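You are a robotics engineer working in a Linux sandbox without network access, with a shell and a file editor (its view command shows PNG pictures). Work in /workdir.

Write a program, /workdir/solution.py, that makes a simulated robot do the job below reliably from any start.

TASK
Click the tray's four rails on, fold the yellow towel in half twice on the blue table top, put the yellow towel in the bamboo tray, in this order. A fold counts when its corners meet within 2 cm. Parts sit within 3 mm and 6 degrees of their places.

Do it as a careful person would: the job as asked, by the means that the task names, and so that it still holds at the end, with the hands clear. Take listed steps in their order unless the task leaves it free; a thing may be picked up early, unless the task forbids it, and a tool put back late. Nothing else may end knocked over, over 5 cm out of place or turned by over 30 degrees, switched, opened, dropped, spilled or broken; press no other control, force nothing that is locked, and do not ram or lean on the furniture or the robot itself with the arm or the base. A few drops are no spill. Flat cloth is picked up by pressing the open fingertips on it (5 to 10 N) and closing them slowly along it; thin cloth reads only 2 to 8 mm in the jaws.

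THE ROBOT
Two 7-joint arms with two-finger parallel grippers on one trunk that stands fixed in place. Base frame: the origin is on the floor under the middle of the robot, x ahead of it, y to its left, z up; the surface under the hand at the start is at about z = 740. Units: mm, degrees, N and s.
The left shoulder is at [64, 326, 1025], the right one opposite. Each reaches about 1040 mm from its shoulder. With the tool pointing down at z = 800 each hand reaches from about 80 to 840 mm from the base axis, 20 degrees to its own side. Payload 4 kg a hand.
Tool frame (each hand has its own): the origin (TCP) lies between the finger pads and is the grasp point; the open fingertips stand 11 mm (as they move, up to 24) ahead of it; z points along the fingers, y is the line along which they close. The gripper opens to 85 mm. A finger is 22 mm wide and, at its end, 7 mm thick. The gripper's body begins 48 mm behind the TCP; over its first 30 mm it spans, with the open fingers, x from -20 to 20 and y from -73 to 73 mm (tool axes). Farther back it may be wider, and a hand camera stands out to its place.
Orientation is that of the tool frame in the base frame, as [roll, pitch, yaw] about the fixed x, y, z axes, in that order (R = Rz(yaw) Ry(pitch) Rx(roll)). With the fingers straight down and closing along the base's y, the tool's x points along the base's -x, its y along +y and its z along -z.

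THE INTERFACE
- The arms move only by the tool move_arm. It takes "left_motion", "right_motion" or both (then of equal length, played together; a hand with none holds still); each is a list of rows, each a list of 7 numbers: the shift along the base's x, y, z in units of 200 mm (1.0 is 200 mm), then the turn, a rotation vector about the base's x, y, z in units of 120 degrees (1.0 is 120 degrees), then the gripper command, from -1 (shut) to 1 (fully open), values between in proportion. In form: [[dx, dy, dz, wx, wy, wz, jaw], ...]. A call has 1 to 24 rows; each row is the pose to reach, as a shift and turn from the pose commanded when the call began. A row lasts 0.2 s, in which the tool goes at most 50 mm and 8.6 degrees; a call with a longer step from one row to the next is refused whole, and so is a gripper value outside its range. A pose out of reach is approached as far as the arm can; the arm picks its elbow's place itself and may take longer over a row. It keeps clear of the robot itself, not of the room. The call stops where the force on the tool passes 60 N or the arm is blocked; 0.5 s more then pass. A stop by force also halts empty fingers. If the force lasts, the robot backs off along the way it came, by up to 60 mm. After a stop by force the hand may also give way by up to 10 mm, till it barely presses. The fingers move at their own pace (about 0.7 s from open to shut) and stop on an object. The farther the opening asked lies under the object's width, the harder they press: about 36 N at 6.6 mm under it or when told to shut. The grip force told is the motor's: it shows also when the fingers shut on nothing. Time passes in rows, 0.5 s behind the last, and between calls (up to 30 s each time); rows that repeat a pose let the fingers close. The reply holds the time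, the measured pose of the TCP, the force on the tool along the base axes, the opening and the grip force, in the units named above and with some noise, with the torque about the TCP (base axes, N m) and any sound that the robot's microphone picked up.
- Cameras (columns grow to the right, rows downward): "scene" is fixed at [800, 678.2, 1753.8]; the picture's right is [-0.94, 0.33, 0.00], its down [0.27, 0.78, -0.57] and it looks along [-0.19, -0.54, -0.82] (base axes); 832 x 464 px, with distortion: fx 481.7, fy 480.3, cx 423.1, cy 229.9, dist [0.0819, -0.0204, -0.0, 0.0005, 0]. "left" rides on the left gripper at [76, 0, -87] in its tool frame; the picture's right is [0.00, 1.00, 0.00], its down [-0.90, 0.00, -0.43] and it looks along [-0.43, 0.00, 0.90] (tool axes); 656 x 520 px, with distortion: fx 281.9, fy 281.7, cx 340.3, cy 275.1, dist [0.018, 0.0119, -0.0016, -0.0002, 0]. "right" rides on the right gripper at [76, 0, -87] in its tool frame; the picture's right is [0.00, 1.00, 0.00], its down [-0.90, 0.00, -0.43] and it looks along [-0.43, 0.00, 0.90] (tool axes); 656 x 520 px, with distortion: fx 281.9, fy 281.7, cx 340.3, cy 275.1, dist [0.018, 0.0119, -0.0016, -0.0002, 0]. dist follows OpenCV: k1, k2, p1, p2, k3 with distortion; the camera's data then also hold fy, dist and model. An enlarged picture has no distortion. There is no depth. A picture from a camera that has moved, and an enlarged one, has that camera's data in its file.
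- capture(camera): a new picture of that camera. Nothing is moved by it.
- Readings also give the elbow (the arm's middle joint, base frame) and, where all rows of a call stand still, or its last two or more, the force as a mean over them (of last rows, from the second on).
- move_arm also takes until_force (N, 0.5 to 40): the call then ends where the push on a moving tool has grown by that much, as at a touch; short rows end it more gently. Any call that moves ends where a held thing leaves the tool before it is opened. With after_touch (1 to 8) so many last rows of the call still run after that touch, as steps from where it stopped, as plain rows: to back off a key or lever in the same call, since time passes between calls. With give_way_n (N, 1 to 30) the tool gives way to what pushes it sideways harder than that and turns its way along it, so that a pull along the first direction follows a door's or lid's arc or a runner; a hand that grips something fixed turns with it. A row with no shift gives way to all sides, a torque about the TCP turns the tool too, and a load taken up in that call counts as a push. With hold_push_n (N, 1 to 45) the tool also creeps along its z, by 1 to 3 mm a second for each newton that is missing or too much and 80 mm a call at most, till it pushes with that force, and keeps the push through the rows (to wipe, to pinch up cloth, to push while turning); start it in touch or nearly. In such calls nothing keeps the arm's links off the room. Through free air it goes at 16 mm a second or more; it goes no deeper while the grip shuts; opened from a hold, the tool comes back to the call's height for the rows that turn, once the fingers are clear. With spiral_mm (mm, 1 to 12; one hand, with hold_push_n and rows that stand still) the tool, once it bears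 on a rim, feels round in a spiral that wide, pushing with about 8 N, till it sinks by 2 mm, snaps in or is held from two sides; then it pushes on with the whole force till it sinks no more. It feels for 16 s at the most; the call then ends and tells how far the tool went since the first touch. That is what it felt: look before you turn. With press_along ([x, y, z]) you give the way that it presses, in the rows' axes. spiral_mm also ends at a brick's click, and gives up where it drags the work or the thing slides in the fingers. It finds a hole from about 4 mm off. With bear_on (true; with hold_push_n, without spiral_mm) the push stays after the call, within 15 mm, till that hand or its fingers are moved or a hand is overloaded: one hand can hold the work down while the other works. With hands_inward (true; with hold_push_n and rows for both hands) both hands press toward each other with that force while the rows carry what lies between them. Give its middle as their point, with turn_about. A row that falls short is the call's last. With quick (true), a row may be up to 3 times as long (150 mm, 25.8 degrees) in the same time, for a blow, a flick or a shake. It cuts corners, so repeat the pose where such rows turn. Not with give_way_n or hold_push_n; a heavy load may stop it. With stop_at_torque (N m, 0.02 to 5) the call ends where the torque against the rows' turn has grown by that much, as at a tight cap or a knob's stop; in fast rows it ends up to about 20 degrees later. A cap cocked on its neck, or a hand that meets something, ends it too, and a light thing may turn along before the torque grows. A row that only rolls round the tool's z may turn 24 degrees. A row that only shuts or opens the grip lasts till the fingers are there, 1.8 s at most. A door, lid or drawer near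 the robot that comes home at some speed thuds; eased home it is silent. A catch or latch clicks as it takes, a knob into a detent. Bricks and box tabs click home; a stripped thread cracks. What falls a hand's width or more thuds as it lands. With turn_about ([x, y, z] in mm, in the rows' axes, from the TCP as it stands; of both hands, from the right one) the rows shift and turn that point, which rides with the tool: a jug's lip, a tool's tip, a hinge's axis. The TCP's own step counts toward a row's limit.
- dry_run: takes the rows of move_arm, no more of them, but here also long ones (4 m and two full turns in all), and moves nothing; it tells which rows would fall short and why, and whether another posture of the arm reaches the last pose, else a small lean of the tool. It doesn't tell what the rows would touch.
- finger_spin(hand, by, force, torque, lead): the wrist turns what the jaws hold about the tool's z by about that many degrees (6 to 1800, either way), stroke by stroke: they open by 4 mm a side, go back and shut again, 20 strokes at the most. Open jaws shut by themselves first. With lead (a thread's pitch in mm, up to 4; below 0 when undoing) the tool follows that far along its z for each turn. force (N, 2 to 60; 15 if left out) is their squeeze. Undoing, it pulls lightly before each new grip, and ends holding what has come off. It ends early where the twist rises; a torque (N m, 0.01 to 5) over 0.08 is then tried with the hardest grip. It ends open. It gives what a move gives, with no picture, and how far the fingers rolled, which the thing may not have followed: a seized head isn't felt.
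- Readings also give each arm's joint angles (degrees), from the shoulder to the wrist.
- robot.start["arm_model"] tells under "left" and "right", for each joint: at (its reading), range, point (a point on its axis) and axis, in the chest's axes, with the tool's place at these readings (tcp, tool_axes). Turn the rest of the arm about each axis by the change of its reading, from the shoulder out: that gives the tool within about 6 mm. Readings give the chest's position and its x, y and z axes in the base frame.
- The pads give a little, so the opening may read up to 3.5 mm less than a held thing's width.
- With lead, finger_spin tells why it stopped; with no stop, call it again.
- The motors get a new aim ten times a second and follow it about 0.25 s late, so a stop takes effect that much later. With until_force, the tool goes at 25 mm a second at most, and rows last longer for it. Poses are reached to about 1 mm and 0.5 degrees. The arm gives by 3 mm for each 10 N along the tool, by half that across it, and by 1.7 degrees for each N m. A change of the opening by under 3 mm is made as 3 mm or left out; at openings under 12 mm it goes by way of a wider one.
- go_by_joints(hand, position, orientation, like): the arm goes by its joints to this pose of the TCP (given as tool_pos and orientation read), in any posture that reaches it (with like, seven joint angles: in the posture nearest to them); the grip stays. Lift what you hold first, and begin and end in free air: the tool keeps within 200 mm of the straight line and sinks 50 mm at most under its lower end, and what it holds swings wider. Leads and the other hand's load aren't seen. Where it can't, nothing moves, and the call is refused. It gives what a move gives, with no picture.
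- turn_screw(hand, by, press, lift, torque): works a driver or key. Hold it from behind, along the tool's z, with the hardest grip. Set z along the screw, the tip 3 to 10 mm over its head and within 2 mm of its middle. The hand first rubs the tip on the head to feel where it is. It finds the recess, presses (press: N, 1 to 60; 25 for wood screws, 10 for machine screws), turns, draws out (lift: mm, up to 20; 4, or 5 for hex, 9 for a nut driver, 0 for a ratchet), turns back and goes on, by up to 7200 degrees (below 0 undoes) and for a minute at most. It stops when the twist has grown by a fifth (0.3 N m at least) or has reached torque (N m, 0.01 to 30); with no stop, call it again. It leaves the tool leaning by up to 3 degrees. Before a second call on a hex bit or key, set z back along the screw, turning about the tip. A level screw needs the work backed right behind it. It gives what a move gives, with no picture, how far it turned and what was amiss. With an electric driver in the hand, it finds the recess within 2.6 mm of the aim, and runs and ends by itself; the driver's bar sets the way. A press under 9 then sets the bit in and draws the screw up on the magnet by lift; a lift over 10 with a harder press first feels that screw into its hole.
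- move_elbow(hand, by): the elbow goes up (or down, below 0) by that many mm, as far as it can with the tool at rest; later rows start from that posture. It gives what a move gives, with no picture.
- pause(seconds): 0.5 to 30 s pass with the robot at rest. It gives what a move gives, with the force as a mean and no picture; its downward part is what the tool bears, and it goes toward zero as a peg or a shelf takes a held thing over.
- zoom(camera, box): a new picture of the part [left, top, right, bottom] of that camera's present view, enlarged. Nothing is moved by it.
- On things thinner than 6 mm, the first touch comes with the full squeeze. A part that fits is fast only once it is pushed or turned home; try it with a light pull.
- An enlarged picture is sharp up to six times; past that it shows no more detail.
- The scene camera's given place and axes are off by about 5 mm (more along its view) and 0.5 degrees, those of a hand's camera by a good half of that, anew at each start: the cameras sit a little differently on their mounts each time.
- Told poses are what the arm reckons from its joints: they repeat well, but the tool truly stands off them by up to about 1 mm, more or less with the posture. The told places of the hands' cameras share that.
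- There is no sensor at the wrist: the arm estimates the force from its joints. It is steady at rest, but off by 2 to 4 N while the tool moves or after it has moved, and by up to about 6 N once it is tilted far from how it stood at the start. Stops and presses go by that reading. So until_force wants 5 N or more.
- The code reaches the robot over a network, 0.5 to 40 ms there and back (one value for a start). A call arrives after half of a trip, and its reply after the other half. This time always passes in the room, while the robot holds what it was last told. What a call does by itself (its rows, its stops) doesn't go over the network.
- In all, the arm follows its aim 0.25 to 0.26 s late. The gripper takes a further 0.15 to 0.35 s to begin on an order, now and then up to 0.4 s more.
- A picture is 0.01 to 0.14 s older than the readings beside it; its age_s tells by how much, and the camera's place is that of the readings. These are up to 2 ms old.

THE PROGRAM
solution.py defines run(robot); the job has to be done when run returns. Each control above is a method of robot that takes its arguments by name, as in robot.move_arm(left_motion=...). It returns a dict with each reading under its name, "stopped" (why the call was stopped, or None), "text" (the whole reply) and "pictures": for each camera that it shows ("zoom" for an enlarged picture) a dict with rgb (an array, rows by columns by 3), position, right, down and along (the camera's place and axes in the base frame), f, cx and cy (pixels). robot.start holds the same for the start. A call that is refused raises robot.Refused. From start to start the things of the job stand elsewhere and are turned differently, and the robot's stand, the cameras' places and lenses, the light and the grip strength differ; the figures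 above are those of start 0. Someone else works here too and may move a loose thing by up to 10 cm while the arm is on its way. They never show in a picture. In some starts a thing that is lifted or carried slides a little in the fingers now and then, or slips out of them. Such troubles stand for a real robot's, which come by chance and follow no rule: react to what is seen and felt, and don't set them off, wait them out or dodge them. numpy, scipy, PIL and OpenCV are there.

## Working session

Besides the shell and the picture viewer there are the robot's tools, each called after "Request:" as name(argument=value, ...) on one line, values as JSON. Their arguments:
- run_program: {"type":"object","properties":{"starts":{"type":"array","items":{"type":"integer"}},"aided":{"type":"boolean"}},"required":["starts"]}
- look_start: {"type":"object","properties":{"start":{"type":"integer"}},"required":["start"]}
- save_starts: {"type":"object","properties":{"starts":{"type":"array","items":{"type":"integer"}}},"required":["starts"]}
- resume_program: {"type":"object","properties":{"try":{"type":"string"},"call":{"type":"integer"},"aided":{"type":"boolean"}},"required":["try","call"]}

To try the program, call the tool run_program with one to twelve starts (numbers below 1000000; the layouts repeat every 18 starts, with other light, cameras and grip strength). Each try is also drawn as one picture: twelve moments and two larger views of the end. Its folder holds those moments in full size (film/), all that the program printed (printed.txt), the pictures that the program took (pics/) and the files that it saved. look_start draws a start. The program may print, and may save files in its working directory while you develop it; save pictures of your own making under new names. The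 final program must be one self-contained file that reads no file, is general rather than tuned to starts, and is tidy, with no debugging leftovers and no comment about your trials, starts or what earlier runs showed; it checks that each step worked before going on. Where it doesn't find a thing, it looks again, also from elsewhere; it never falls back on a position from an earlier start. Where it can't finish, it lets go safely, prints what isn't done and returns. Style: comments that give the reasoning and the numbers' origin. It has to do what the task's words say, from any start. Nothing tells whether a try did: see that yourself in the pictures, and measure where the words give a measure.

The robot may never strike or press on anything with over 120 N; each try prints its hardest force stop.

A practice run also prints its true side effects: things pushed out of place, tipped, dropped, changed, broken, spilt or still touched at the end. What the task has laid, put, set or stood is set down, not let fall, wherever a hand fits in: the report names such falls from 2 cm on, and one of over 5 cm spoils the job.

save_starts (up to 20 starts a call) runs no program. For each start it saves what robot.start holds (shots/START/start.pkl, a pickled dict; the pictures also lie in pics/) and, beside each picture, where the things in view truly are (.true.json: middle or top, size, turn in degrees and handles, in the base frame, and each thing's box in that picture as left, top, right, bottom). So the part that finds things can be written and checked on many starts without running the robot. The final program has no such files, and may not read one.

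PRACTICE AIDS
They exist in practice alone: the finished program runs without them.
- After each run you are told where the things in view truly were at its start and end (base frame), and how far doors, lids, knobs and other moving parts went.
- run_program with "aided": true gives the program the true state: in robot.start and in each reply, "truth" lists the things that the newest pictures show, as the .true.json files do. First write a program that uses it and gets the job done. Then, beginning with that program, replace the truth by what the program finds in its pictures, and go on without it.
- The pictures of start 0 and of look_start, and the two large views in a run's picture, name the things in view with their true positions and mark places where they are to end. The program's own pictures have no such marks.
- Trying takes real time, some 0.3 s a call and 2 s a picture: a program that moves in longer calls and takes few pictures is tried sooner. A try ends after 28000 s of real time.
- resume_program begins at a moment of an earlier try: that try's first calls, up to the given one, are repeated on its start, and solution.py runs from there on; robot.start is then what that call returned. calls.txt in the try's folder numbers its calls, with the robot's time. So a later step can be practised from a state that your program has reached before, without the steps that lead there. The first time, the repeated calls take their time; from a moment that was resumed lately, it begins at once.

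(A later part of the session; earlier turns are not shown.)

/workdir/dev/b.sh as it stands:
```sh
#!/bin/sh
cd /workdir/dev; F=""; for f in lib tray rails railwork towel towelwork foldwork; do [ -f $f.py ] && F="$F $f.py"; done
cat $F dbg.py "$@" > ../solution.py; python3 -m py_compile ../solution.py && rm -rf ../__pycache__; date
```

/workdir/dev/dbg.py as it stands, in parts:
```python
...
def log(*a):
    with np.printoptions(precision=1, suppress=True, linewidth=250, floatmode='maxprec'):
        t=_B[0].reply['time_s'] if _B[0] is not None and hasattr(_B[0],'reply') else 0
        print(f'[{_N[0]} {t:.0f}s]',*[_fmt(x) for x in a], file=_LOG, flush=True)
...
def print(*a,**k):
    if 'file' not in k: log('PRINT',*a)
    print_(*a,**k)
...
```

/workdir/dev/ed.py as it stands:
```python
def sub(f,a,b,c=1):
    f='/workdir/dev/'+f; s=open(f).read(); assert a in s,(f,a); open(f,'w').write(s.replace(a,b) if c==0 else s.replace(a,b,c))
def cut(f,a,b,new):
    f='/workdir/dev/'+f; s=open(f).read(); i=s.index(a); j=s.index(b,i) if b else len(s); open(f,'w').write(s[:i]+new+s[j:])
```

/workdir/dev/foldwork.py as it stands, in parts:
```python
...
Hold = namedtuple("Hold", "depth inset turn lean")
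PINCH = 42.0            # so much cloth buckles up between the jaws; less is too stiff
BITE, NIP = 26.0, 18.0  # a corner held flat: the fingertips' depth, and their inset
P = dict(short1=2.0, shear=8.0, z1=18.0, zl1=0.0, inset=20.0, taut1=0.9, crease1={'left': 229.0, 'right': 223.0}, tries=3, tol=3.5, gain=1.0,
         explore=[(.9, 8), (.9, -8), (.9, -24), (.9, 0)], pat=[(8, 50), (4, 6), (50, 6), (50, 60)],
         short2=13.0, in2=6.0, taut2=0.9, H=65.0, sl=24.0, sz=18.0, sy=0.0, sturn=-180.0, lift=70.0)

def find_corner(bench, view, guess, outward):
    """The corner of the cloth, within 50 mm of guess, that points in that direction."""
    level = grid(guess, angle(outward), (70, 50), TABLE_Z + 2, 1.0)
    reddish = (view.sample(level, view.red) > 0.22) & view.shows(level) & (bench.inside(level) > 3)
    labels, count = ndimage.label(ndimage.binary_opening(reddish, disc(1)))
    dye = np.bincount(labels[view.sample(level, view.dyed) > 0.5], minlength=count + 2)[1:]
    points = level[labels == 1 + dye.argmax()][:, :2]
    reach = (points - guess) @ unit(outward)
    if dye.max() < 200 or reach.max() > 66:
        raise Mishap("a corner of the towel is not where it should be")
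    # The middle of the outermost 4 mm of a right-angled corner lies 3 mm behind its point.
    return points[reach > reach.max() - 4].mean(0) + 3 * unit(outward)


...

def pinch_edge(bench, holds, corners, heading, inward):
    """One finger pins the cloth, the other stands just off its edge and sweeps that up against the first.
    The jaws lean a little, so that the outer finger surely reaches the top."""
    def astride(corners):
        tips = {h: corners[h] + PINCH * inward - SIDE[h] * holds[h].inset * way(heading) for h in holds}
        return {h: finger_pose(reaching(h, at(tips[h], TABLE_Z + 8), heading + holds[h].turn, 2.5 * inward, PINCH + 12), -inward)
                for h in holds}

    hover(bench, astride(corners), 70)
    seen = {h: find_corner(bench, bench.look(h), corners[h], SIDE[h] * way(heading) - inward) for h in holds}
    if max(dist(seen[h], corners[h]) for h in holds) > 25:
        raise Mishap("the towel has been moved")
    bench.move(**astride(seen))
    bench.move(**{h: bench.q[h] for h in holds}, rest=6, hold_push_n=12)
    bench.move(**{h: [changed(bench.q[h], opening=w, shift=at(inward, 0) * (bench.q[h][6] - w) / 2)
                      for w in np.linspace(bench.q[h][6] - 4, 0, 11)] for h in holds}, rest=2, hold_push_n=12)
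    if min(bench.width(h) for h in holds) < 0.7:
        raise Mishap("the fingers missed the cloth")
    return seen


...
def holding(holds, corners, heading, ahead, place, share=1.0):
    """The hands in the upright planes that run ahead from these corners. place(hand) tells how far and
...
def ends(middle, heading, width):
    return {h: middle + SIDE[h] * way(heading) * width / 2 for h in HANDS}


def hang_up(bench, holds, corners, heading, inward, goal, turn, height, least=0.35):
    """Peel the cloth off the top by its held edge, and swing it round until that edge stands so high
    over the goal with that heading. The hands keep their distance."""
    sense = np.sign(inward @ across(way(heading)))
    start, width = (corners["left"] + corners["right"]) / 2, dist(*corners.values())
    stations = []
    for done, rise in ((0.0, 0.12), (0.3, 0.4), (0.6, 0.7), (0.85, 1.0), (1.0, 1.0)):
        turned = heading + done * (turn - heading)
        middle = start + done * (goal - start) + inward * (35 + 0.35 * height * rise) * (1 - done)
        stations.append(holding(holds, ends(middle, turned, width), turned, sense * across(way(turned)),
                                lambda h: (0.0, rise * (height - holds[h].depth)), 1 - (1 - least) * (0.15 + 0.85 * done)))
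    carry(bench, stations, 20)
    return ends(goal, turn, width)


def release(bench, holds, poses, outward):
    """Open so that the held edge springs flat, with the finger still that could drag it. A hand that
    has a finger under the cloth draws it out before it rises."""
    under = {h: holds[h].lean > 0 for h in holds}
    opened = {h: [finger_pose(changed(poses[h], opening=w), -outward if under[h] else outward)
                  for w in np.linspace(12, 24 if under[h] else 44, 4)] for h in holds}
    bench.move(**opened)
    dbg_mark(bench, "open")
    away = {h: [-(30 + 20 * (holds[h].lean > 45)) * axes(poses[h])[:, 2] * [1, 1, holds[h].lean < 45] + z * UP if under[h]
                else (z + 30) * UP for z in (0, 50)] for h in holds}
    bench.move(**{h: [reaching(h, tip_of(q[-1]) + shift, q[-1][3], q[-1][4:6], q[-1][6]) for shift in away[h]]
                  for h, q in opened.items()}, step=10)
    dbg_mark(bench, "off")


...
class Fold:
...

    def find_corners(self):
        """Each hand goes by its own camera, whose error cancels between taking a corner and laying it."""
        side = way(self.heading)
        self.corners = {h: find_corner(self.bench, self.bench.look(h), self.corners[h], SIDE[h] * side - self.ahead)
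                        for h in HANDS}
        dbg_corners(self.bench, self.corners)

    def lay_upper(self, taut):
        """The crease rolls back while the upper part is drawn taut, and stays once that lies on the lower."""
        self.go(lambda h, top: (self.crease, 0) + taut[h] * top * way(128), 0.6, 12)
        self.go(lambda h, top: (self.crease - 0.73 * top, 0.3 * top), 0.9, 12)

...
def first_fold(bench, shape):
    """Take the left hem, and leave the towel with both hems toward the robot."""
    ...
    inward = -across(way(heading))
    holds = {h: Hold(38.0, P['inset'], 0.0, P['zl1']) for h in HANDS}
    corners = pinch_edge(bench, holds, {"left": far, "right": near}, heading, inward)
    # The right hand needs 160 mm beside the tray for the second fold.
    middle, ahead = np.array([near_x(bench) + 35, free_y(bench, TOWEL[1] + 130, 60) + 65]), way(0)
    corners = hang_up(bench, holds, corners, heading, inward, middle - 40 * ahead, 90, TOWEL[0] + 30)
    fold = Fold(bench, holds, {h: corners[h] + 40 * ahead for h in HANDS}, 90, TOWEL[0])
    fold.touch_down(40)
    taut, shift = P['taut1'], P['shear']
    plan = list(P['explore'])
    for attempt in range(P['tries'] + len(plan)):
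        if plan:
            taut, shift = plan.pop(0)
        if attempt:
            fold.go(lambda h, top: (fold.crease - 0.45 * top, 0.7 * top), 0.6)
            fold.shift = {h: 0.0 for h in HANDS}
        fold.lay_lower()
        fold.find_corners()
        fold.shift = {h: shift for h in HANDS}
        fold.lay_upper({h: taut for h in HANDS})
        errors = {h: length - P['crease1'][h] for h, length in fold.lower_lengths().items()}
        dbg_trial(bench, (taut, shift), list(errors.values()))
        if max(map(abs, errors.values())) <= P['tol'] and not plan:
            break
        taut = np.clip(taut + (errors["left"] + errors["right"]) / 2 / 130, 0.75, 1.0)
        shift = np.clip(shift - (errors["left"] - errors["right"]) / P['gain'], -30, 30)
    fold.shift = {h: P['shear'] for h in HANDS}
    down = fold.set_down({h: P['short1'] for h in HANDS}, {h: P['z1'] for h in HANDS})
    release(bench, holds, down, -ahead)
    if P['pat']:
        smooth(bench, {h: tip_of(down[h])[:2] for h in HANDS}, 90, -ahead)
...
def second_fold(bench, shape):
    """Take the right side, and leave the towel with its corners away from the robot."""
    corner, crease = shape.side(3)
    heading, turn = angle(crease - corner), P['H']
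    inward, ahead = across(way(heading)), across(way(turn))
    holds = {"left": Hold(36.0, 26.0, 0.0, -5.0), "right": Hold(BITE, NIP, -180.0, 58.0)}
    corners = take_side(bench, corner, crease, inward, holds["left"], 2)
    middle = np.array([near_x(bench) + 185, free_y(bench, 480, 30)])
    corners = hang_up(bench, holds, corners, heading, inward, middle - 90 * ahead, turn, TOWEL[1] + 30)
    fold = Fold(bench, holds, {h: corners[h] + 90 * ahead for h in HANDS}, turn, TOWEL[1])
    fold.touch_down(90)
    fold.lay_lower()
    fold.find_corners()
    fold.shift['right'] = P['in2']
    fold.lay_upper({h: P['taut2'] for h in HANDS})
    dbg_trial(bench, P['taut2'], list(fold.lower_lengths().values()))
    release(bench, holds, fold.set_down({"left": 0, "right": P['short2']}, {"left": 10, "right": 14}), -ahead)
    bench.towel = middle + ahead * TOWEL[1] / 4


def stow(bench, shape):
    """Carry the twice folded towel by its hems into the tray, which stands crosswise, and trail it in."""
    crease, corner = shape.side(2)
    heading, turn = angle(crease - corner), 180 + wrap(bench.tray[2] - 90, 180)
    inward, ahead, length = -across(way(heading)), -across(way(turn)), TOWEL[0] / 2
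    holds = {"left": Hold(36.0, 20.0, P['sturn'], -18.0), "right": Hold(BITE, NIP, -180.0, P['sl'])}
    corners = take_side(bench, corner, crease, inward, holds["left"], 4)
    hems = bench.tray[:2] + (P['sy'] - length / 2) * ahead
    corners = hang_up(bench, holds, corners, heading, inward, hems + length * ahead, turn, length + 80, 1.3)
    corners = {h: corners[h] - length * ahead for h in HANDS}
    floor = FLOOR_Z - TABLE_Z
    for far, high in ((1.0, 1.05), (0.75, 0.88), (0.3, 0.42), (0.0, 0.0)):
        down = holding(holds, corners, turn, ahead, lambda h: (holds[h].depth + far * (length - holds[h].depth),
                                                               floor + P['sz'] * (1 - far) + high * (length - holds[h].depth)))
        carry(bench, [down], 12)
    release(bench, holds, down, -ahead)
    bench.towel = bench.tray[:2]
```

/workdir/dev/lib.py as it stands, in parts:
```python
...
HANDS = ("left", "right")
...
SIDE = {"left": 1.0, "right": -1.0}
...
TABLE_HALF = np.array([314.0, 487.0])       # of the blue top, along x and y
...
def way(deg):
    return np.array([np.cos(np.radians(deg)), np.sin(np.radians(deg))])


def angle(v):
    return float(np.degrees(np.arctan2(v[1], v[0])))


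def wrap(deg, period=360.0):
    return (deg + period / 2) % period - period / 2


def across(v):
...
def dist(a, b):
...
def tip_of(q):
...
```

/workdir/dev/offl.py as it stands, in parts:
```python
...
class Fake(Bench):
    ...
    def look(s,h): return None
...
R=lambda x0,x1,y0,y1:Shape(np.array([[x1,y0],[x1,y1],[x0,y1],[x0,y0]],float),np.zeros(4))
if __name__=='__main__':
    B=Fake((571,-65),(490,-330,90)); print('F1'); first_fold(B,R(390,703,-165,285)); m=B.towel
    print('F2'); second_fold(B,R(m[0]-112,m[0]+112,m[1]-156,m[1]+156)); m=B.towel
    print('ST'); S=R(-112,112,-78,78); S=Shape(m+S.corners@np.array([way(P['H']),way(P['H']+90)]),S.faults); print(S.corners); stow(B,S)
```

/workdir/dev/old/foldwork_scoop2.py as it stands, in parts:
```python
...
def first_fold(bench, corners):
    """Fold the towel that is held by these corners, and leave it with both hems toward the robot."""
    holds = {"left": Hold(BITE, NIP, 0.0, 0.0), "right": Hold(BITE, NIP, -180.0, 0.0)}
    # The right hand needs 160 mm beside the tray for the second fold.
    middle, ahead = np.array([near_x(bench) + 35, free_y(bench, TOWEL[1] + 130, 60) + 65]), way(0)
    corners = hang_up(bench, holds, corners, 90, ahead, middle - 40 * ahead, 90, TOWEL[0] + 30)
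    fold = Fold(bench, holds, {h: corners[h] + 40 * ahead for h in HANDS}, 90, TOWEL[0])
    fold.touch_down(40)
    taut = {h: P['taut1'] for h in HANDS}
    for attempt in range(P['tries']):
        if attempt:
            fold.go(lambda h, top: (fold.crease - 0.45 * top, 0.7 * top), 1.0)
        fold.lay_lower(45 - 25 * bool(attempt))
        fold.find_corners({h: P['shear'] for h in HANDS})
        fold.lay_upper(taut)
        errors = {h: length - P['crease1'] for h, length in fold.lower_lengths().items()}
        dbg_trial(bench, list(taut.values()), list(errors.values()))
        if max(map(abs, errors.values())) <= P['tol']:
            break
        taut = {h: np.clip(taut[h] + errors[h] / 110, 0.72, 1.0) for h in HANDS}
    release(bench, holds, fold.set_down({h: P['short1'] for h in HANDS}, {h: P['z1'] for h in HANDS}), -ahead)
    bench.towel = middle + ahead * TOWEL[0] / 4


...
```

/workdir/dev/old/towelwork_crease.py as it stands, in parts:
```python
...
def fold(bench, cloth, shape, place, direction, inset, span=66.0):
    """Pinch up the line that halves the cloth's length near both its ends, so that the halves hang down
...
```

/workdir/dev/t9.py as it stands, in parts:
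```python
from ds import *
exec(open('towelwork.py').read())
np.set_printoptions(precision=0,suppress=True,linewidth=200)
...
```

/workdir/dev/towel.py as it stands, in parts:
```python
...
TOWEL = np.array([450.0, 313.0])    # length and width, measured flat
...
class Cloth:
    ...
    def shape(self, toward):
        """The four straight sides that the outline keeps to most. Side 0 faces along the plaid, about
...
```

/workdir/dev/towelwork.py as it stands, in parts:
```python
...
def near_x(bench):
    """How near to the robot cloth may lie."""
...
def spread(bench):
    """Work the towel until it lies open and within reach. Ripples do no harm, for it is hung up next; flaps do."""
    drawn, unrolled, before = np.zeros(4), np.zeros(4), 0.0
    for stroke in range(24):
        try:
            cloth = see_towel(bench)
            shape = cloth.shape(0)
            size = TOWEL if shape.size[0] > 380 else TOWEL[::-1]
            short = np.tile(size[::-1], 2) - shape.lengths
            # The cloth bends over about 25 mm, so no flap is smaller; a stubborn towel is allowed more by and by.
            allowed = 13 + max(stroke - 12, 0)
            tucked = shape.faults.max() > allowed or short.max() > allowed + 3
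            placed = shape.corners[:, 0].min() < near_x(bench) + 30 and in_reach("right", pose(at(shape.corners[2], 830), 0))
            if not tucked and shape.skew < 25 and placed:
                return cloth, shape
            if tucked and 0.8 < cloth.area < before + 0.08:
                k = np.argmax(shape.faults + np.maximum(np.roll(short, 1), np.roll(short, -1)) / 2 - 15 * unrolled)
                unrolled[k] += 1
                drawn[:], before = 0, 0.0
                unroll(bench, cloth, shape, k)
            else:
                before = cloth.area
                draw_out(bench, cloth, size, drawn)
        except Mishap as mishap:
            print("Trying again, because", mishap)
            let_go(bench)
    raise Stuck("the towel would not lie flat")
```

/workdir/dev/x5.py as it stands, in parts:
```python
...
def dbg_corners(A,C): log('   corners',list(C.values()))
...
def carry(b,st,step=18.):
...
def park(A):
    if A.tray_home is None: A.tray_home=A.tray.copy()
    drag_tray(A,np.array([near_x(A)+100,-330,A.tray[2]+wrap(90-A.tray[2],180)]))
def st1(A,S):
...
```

```bash
cd /workdir/dev; cat > /tmp/e.py <<'EOF'
exec(open('/workdir/dev/ed.py').read())
F='foldwork.py'
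cut(F,"P = dict(","\n\n\ndef find_corner","""P = dict(short1=2.0, shear=5.0, z1=18.0, zl1=0.0, inset=20.0, taut1=0.9, crease1={'left': 227.0, 'right': 224.0}, tries=3, tol=3.5, gain=1.3,
         pat=[(8, 50), (4, 7), (26, 7), (26, 60)], gap2=2.0,
         short2=13.0, in2=0.0, taut2=0.9, H=65.0, sl=-12.0, sz=14.0, sy=0.0, spat=None, lift=70.0, slean=6.0, sopen=40.0)""")
sub(F,'''def pinch_edge(bench, holds, corners, heading, inward):''','''def pinch_edge(bench, holds, corners, heading, inward, lean=2.5):''')
sub(F,"2.5 * inward, PINCH","lean * inward, PINCH")
sub(F,'''    start, width = (corners["left"] + corners["right"]) / 2, dist(*corners.values())
''','''    start = (corners["left"] + corners["right"]) / 2
    width = dist(*(tip_of(bench.q[h]) for h in HANDS)) + sum(hold.inset for hold in holds.values())
''')
cut(F,"    def find_corners(self):","    def lay_upper",'''    def find_corners(self):
        """Each hand goes by its own camera, whose error cancels between taking a corner and laying it.
        Sideways the left just follows the right, so that the held edge is neither stretched nor slack."""
        side, width = way(self.heading), (self.corners["left"] - self.corners["right"]) @ way(self.heading)
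        self.corners = {h: find_corner(self.bench, self.bench.look(h), self.corners[h], SIDE[h] * side - self.ahead)
                        for h in HANDS}
        dbg_corners(self.bench, self.corners)
        self.corners["left"] += side * (width - (self.corners["left"] - self.corners["right"]) @ side)

''')
cut(F,"    taut, shift = P['taut1'], P['shear']","        if attempt:",'''    taut, shift = P['taut1'], 0.0
    for attempt in range(P['tries']):
''')
sub(F," <= P['tol'] and not plan:"," <= P['tol']:")
sub(F,"Hold(BITE, NIP, -180.0, 58.0)","Hold(BITE, NIP + 7, -180.0, 58.0)")
sub(F,"    fold.shift['right'] = P['in2']\n","    fold.shift = {'right': P['in2'], 'left': P['in2'] + P['gap2']}\n")
sub(F,"def release(bench, holds, poses, outward):","def release(bench, holds, poses, outward, wide=44.0):")
sub(F,"24 if under[h] else 44, 4)","24 if under[h] else wide, 4)")
cut(F,"def stow(bench, shape):",None,'''def stow(bench, shape):
    """Carry the twice folded towel by its crease, where the layers can't shift, into the tray. It trails
    behind the hands, so that it comes to lie flat."""
    left, right = shape.side(1)
    heading, turn = angle(left - right), 90 + wrap(bench.tray[2] - 90, 180)
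    inward, ahead, length = -across(way(heading)), -across(way(turn)), TOWEL[1] / 2
    holds = {"left": Hold(38.0, 26.0, 0.0, P['sl']), "right": Hold(38.0, 26.0, -180.0, P['sl'])}
    corners = pinch_edge(bench, holds, {"left": left, "right": right}, heading, inward, P['slean'])
    corners = hang_up(bench, holds, corners, heading, inward, shape.corners.mean(0), turn, length + 85)
    corners = ends(bench.tray[:2] + (P['sy'] - length / 2) * ahead, turn, dist(*corners.values()))
    for far, high, share in ((115, 200, 0), (120, 135, 0), (95, 90, 0.3), (55, 45, 1), (38, 8 + P['sz'], 1)):
        down = holding(holds, corners, turn, ahead, lambda h: (far, high), share)
        carry(bench, [down], 15)
    release(bench, holds, down, -ahead, P['sopen'])
    bench.towel = bench.tray[:2]
''')
sub('towelwork.py',"allowed = 13 + max(stroke - 12, 0)","allowed = 9 + max(stroke - 12, 0) / 2")
sub('towelwork.py',"short.max() > allowed + 3","short.max() > allowed + 6")
sub('x5.py',"np.array([near_x(A)+100,-330,","np.array([max(A.table[0]-TABLE_HALF[0]+130,450),-290,")
sub('offl.py',"Fake((571,-65),(490,-330,90))","Fake((721,-65),(537,-330,90))")
sub('offl.py',"first_fold(B,R(390,703,-165,285))","first_fold(B,R(432,745,-165,285))")
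sub('offl.py',"print(S.corners); stow(B,S)","print(S.corners); B.tray[1]=-290; stow(B,S)")
EOF
python3 /tmp/e.py; python3 offl.py
```

```text
F1
 725  269  71 h   0 l  0  -2 sp673 b 72 r   2| 452  269  71 h   0 l  0  -2 sp733 b 96 r -57 gap 83
 725  269   1 h   0 l  0  -2 sp664 b 64 r   2| 452  269   1 h   0 l  0  -2 sp724 b 85 r -57 gap 118
 725  229  53 h   0 l  0   0 sp675 b 71 r   8| 452  229  53 h   0 l  0   0 sp685 b 73 r -55 gap 93
 661  230 176 h  27 l  0   0 sp645 b 77 r  36| 418  106 176 h  27 l  0   0 sp603 b 70 r -23 gap 168
 571  245 309 h  54 l  0   0 sp626 b 87 r  63| 411   24 309 h  54 l  0   0 sp609 b 85 r   8 gap 243
 483  261 442 h  76 l  0   0 sp648 b106 r  85| 419   -4 442 h  76 l  2   2 sp669 b104 r  34 gap 280
 427  273 442 h  90 l  0   0 sp612 b103 r  98| 427    0 442 h  90 l  2   2 sp675 b105 r  48 gap 278
 467  273 414 h  90 l  0   0 sp616 b 99 r  97| 467    0 414 h  90 l  1   1 sp686 b105 r  51 gap 275
 547  273 387 h  90 l  0   0 sp652 b 99 r  96| 547    0 387 h  90 l  3   2 sp708 b106 r  55 gap 277
 734  273 184 h  90 l  0   0 sp711 b 92 r  94| 734    0 184 h  90 l 12   6 sp700 b 74 r  64 gap 287
 694  273 182 h  90 l  0   0 sp673 b 82 r  94| 694    0 182 h  90 l  7   3 sp700 b 80 r  62 gap 281
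 587  273 130 h  90 l  0   0 sp555 b 60 r  95| 587    0 130 h  90 l  0   0 sp641 b 72 r  58 gap 273
 554  273  55 h  90 l  0   0 sp504 b 45 r  96| 554    0  55 h  90 l  0   0 sp598 b 58 r  56 gap 273
 606  273 128 h  90 l  0   0 sp573 b 62 r  95| 606    0 128 h  90 l  0   0 sp657 b 74 r  58 gap 273
 734  273 184 h  90 l  0   0 sp711 b 92 r  94| 734    0 184 h  90 l 12   6 sp700 b 74 r  64 gap 287
 694  273 182 h  90 l  0   0 sp673 b 82 r  94| 694    0 182 h  90 l  7   3 sp700 b 80 r  62 gap 281
 584  275 133 h  90 l  0   0 sp554 b 60 r  95| 584    2 133 h  90 l  0   0 sp642 b 72 r  57 gap 273
 554  275  55 h  90 l  0   0 sp504 b 45 r  95| 554    2  55 h  90 l  0   0 sp599 b 58 r  56 gap 273
 606  275 128 h  90 l  0   0 sp572 b 61 r  95| 606    2 128 h  90 l  0   0 sp658 b 74 r  58 gap 273
 734  273 184 h  90 l  0   0 sp711 b 92 r  94| 734    0 184 h  90 l 12   6 sp700 b 74 r  64 gap 287
 694  273 182 h  90 l  0   0 sp673 b 82 r  94| 694    0 182 h  90 l  7   3 sp700 b 80 r  62 gap 281
 582  277 136 h  90 l  0   0 sp552 b 60 r  95| 582    4 136 h  90 l  0   0 sp642 b 72 r  57 gap 273
 554  277  55 h  90 l  0   0 sp503 b 45 r  95| 554    4  55 h  90 l  0   0 sp600 b 58 r  56 gap 273
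 507  278  18 h  90 l  0   0 sp450 b 34 r  96| 507    4  18 h  90 l  0   0 sp557 b 48 r  53 gap 273
 485  278  14 h  90 l  0   0 sp428 b 31 r  96| 485    4  14 h  90 l  0   0 sp539 b 45 r  51 gap 273
 485  278  44 h  90 l  0   0 sp433 b 36 r  96| 485    4  44 h  90 l  0   0 sp543 b 49 r  51 gap 273
 485  278  94 h  90 l  0   0 sp447 b 44 r  96| 485    4  94 h  90 l  0   0 sp554 b 56 r  51 gap 273
 499  278  50 h  90 l  0   0 sp448 b 38 r  96| 499    4  50 h  90 l  0   0 sp555 b 51 r  52 gap 273
 503  278   7 h  90 l  0   0 sp445 b 32 r  96| 503    4   7 h  90 l  0   0 sp552 b 46 r  52 gap 273
 481  278   7 h  90 l  0   0 sp423 b 29 r  96| 481    4   7 h  90 l  0   0 sp535 b 44 r  51 gap 273
 481  278  60 h  90 l  0   0 sp433 b 38 r  96| 481    4  60 h  90 l  0   0 sp543 b 50 r  51 gap 273
F2
 657   -4  71 h   0 l  0   2 sp696 b 79 r  30| 400 -400 256 h   0 l  0   0 sp459 b 68 r  12 gap 459
 657   -4   1 h   0 l  0   2 sp688 b 71 r  30|                                            gap 460
 649   22  71 h   0 l  0   2 sp676 b 74 r  29|                                            gap 477
                                           | 559  -23 182 h-180 l  0  58 sp501 b 65 r-137 gap 169
                                           | 559   -8  32 h-180 l  0  58 sp502 b 59 r-118 gap 186
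                                           | 559   38  32 h-180 l  0  58 sp507 b 57 r-120 gap 157
                                           | 485   23  25 h-180 l  0  58 sp434 b 56 r-105 gap 217
                                           | 485    6   7 h-180 l  0  58 sp436 b 57 r-102 gap 235
 663   29  36 h   0 l  0  -4 sp662 b 65 r  22| 486   29  38 h-180 l  0  52 sp434 b 50 r-113 gap 212
 695   89 122 h  19 l  1  -3 sp682 b 76 r  37| 528   30 126 h-160 l-14  40 sp565 b 65 r-149 gap 201
 717  126 214 h  39 l  3  -2 sp708 b 89 r  55| 580   14 221 h-141 l-20  25 sp696 b 98 r-159 gap 191
 730  136 307 h  55 l 13  -4 sp702 b 85 r  70| 629   -8 317 h-124 l -4  23 sp707 b 97 r-145 gap 212
 735  131 307 h  65 l 13  -4 sp710 b 88 r  81| 660  -28 317 h-115 l  1  18 sp711 b 95 r-135 gap 214
 699  148 279 h  65 l  5  -1 sp706 b 93 r  80| 624  -11 289 h-115 l -4  16 sp704 b 96 r-137 gap 206
 581  203 252 h  65 l  1   0 sp602 b 76 r  78| 506   43 262 h-115 l-18   8 sp697 b104 r-147 gap 183
 474  253 117 h  65 l  1   0 sp440 b 45 r  74| 399   93 127 h-115 l-15   7 sp591 b 70 r-149 gap 181
 510  236 115 h  65 l  1   0 sp476 b 48 r  75| 435   76 125 h-115 l-15   7 sp607 b 73 r-147 gap 181
 574  208  83 h  65 l  2  -1 sp523 b 48 r  76| 504   44  90 h-115 l-31  14 sp682 b 94 r-137 gap 197
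 593  200  35 h  65 l  4  -1 sp525 b 41 r  76| 524   34  38 h-115 l-41  26 sp707 b102 r-130 gap 225
 622  186  10 h  65 l  4  -2 sp549 b 41 r  77| 544   25  14 h-115 l-39  33 sp707 b 99 r-124 gap 233
 642  177   8 h  65 l  4  -2 sp571 b 44 r  77| 535   28  22 h-115 l-39  33 sp699 b 97 r-123 gap 220
 642  177  38 h  65 l  4  -2 sp575 b 48 r  78| 565    2  22 h-115 l-36  36 sp703 b 97 r-120 gap 255
 642  177  88 h  65 l  4  -2 sp584 b 54 r  78| 565    2  72 h-115 l-37  35 sp710 b104 r-125 gap 253
ST
[[664.10666837 191.61212671]
 [522.72265359 257.54057555]
 [428.05616296  54.52763125]
 [569.44017774 -11.40081758]]
 525  227  69 h  65 l  5  -2 sp453 b 35 r  74| 453   71  69 h-115 l  5  -2 sp558 b 52 r-168 gap 169
 525  227   0 h  65 l  5  -2 sp440 b 25 r  73| 453   71   0 h-115 l  5  -2 sp547 b 43 r-170 gap 170
 552  214  24 h  65 l -9   4 sp566 b 60 r  80| 479   59  24 h-115 l -9   4 sp597 b 59 r-146 gap 170
 566  207  81 h  72 l -8   2 sp580 b 66 r  86| 514   43  81 h-107 l -8   2 sp625 b 69 r-139 gap 172
 566  205 142 h  80 l -6   1 sp588 b 71 r  93| 537   35 142 h-100 l -6   1 sp651 b 79 r-133 gap 172
 557  206 203 h  86 l -5   0 sp593 b 77 r  99| 546   34 203 h -93 l -5   0 sp673 b 88 r-128 gap 172
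 546  209 203 h  90 l -4   0 sp577 b 74 r 102| 546   37 203 h -90 l -4   0 sp672 b 87 r-125 gap 172
 573 -204 200 h  90 l  8  -8 sp708 b 79 r 136| 573 -376 200 h -90 l  0   0 sp569 b 69 r -84 gap 191
 578 -204 135 h  90 l  6  -7 sp703 b 75 r 135| 578 -376 135 h -90 l  0   0 sp548 b 59 r -84 gap 188
 553 -204  90 h  90 l  1  -5 sp702 b 76 r 135| 553 -376  90 h -90 l -3   0 sp531 b 56 r -84 gap 185
 513 -204  45 h  90 l -6  -6 sp701 b 77 r 133| 513 -376  45 h -90 l-12   0 sp528 b 58 r -85 gap 185
 496 -204  22 h  90 l -9  -3 sp710 b 82 r 134| 496 -376  22 h -90 l-12   0 sp508 b 53 r -85 gap 178
 476 -204  22 h  90 l -9  -3 sp696 b 78 r 135| 476 -376  23 h -90 l-12   0 sp488 b 51 r -85 gap 178
 476 -204  52 h  90 l -9  -3 sp700 b 81 r 135| 476 -376  53 h -90 l-12   0 sp493 b 55 r -85 gap 178
 476 -204 102 h  90 l -9  -3 sp708 b 88 r 136| 476 -376 103 h -90 l-12   0 sp505 b 62 r -84 gap 178
```

```bash
cd /workdir/dev; cat > /tmp/e.py <<'EOF'
exec(open('/workdir/dev/ed.py').read())
sub('foldwork.py','''holds = {"left": Hold(38.0, 26.0, 0.0, P['sl']), "right": Hold(38.0, 26.0, -180.0, P['sl'])}''','''holds = {h: Hold(38.0, 26.0, 0.0, P['sl']) for h in HANDS}''')
EOF
python3 /tmp/e.py
cat > var.py <<'EOF'
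COMMON=dict(until=750)
VARIANTS=[dict(),dict(sl=0.,sz=20.,slean=4.)]
EOF
cat > an4.py <<'EOF'
import re,sys,glob,json,numpy as np
np.set_printoptions(precision=0,suppress=True)
C=lambda l:np.array(json.loads(re.search(r'\[\[.*?\]\]',l).group(0)),float)
fr=lambda a:np.array([[np.cos(np.radians(a)),np.sin(np.radians(a))],[-np.sin(np.radians(a)),np.cos(np.radians(a))]])
S=lambda v:'(%3d %3d)'%tuple(np.round(v))
mx=lambda c:np.linalg.norm(c[:,None]-c,axis=2).max()
for d in sorted(glob.glob(f'/workdir/runs/{sys.argv[1]}_*')):
    L=open(d+'/log.txt').read().split('\n'); out=d.split('_')[-1]+' '; order=None; tr=[]
    for i,l in enumerate(L):
        if 'RAILS DONE' in l: out+=l.split('DONE')[1][:60]
        if 'SPREAD' in l: tr=[]; out+='\n  '+l[l.index(' '):][:80]
        if 'TRIAL (' in l: tr.append(l.split('TRIAL')[1].replace('crease','')); held=C(L[i+1])[:,2]
        if 'MISHAP' in l or 'PRINT' in l and 'RAILS DONE' in ''.join(L[:i]): out+='\n  ! '+l[-90:]
        if 'FAILED' in l: out+='\n  FAILED '+[x for x in L if x.strip()][-1][-90:]
        try:
            if 'FOLD1' in l:
                c=C(L[i-1]); o=np.argsort(c[:,1]); order=[*sorted(o[:2],key=lambda k:held[k]),*sorted(o[2:],key=lambda k:held[k])]; c=c[order]
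                out+='\n  F1'+''.join(tr)+'\n     P1 %s P2 %s'%(S((c[1]-c[0])[:2]),S((c[3]-c[2])[:2]))+l.split('FOLD1')[1]
            for tag,a in (('FOLD2',65),('STOWED',90)):
                if tag in l:
                    c=C(L[i-1])[order]; r=(c-c[2])[:,:2]@fr(a).T
                    out+='\n  %-6s MAX %2d  P2t %s P1t %s P1b %s '%(tag,round(mx(c)),S(r[3]),S(r[1]),S(r[0]))+l.split(tag)[1].split('[[')[0][:56]
        except Exception as e: out+='\n  ?'+tag
    print(out)
EOF
python3 an4.py 066; ./b.sh cx.py x5.py var.py m3.py
```

```text
start71 
   339s] SPREAD [451.4 313.5 453.8 315.8] [3.3 3.  6.8 6.8] 1.48
  F1 (0.90 8)  (14.0 -1.00) (0.90 -8)  (-4.00 4.00) (0.90 -24)  (-15.0 13.0) (0.90 0)  (-1.00 3.00)
     P1 (-16  16) P2 (  7   9) [322.7 228.3 327.4 217.7] [4.9 9.8 9.8 5.7] 2.04
  FOLD2  MAX 20  P2t (  6   1) P1t (  6   2) P1b ( 17  -9)  [161.4 236.1 166.6 228. ] [5.  5.  5.9 5.9] 8.06 
  STOWED MAX 41  P2t (  9   3) P1t (  0  36) P1b ( 10  -2)  [226.8 157.9 225.  168.4] [6.5 6.5 7.2 8.4] [ 507.2 -33
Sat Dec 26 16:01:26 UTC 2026
```

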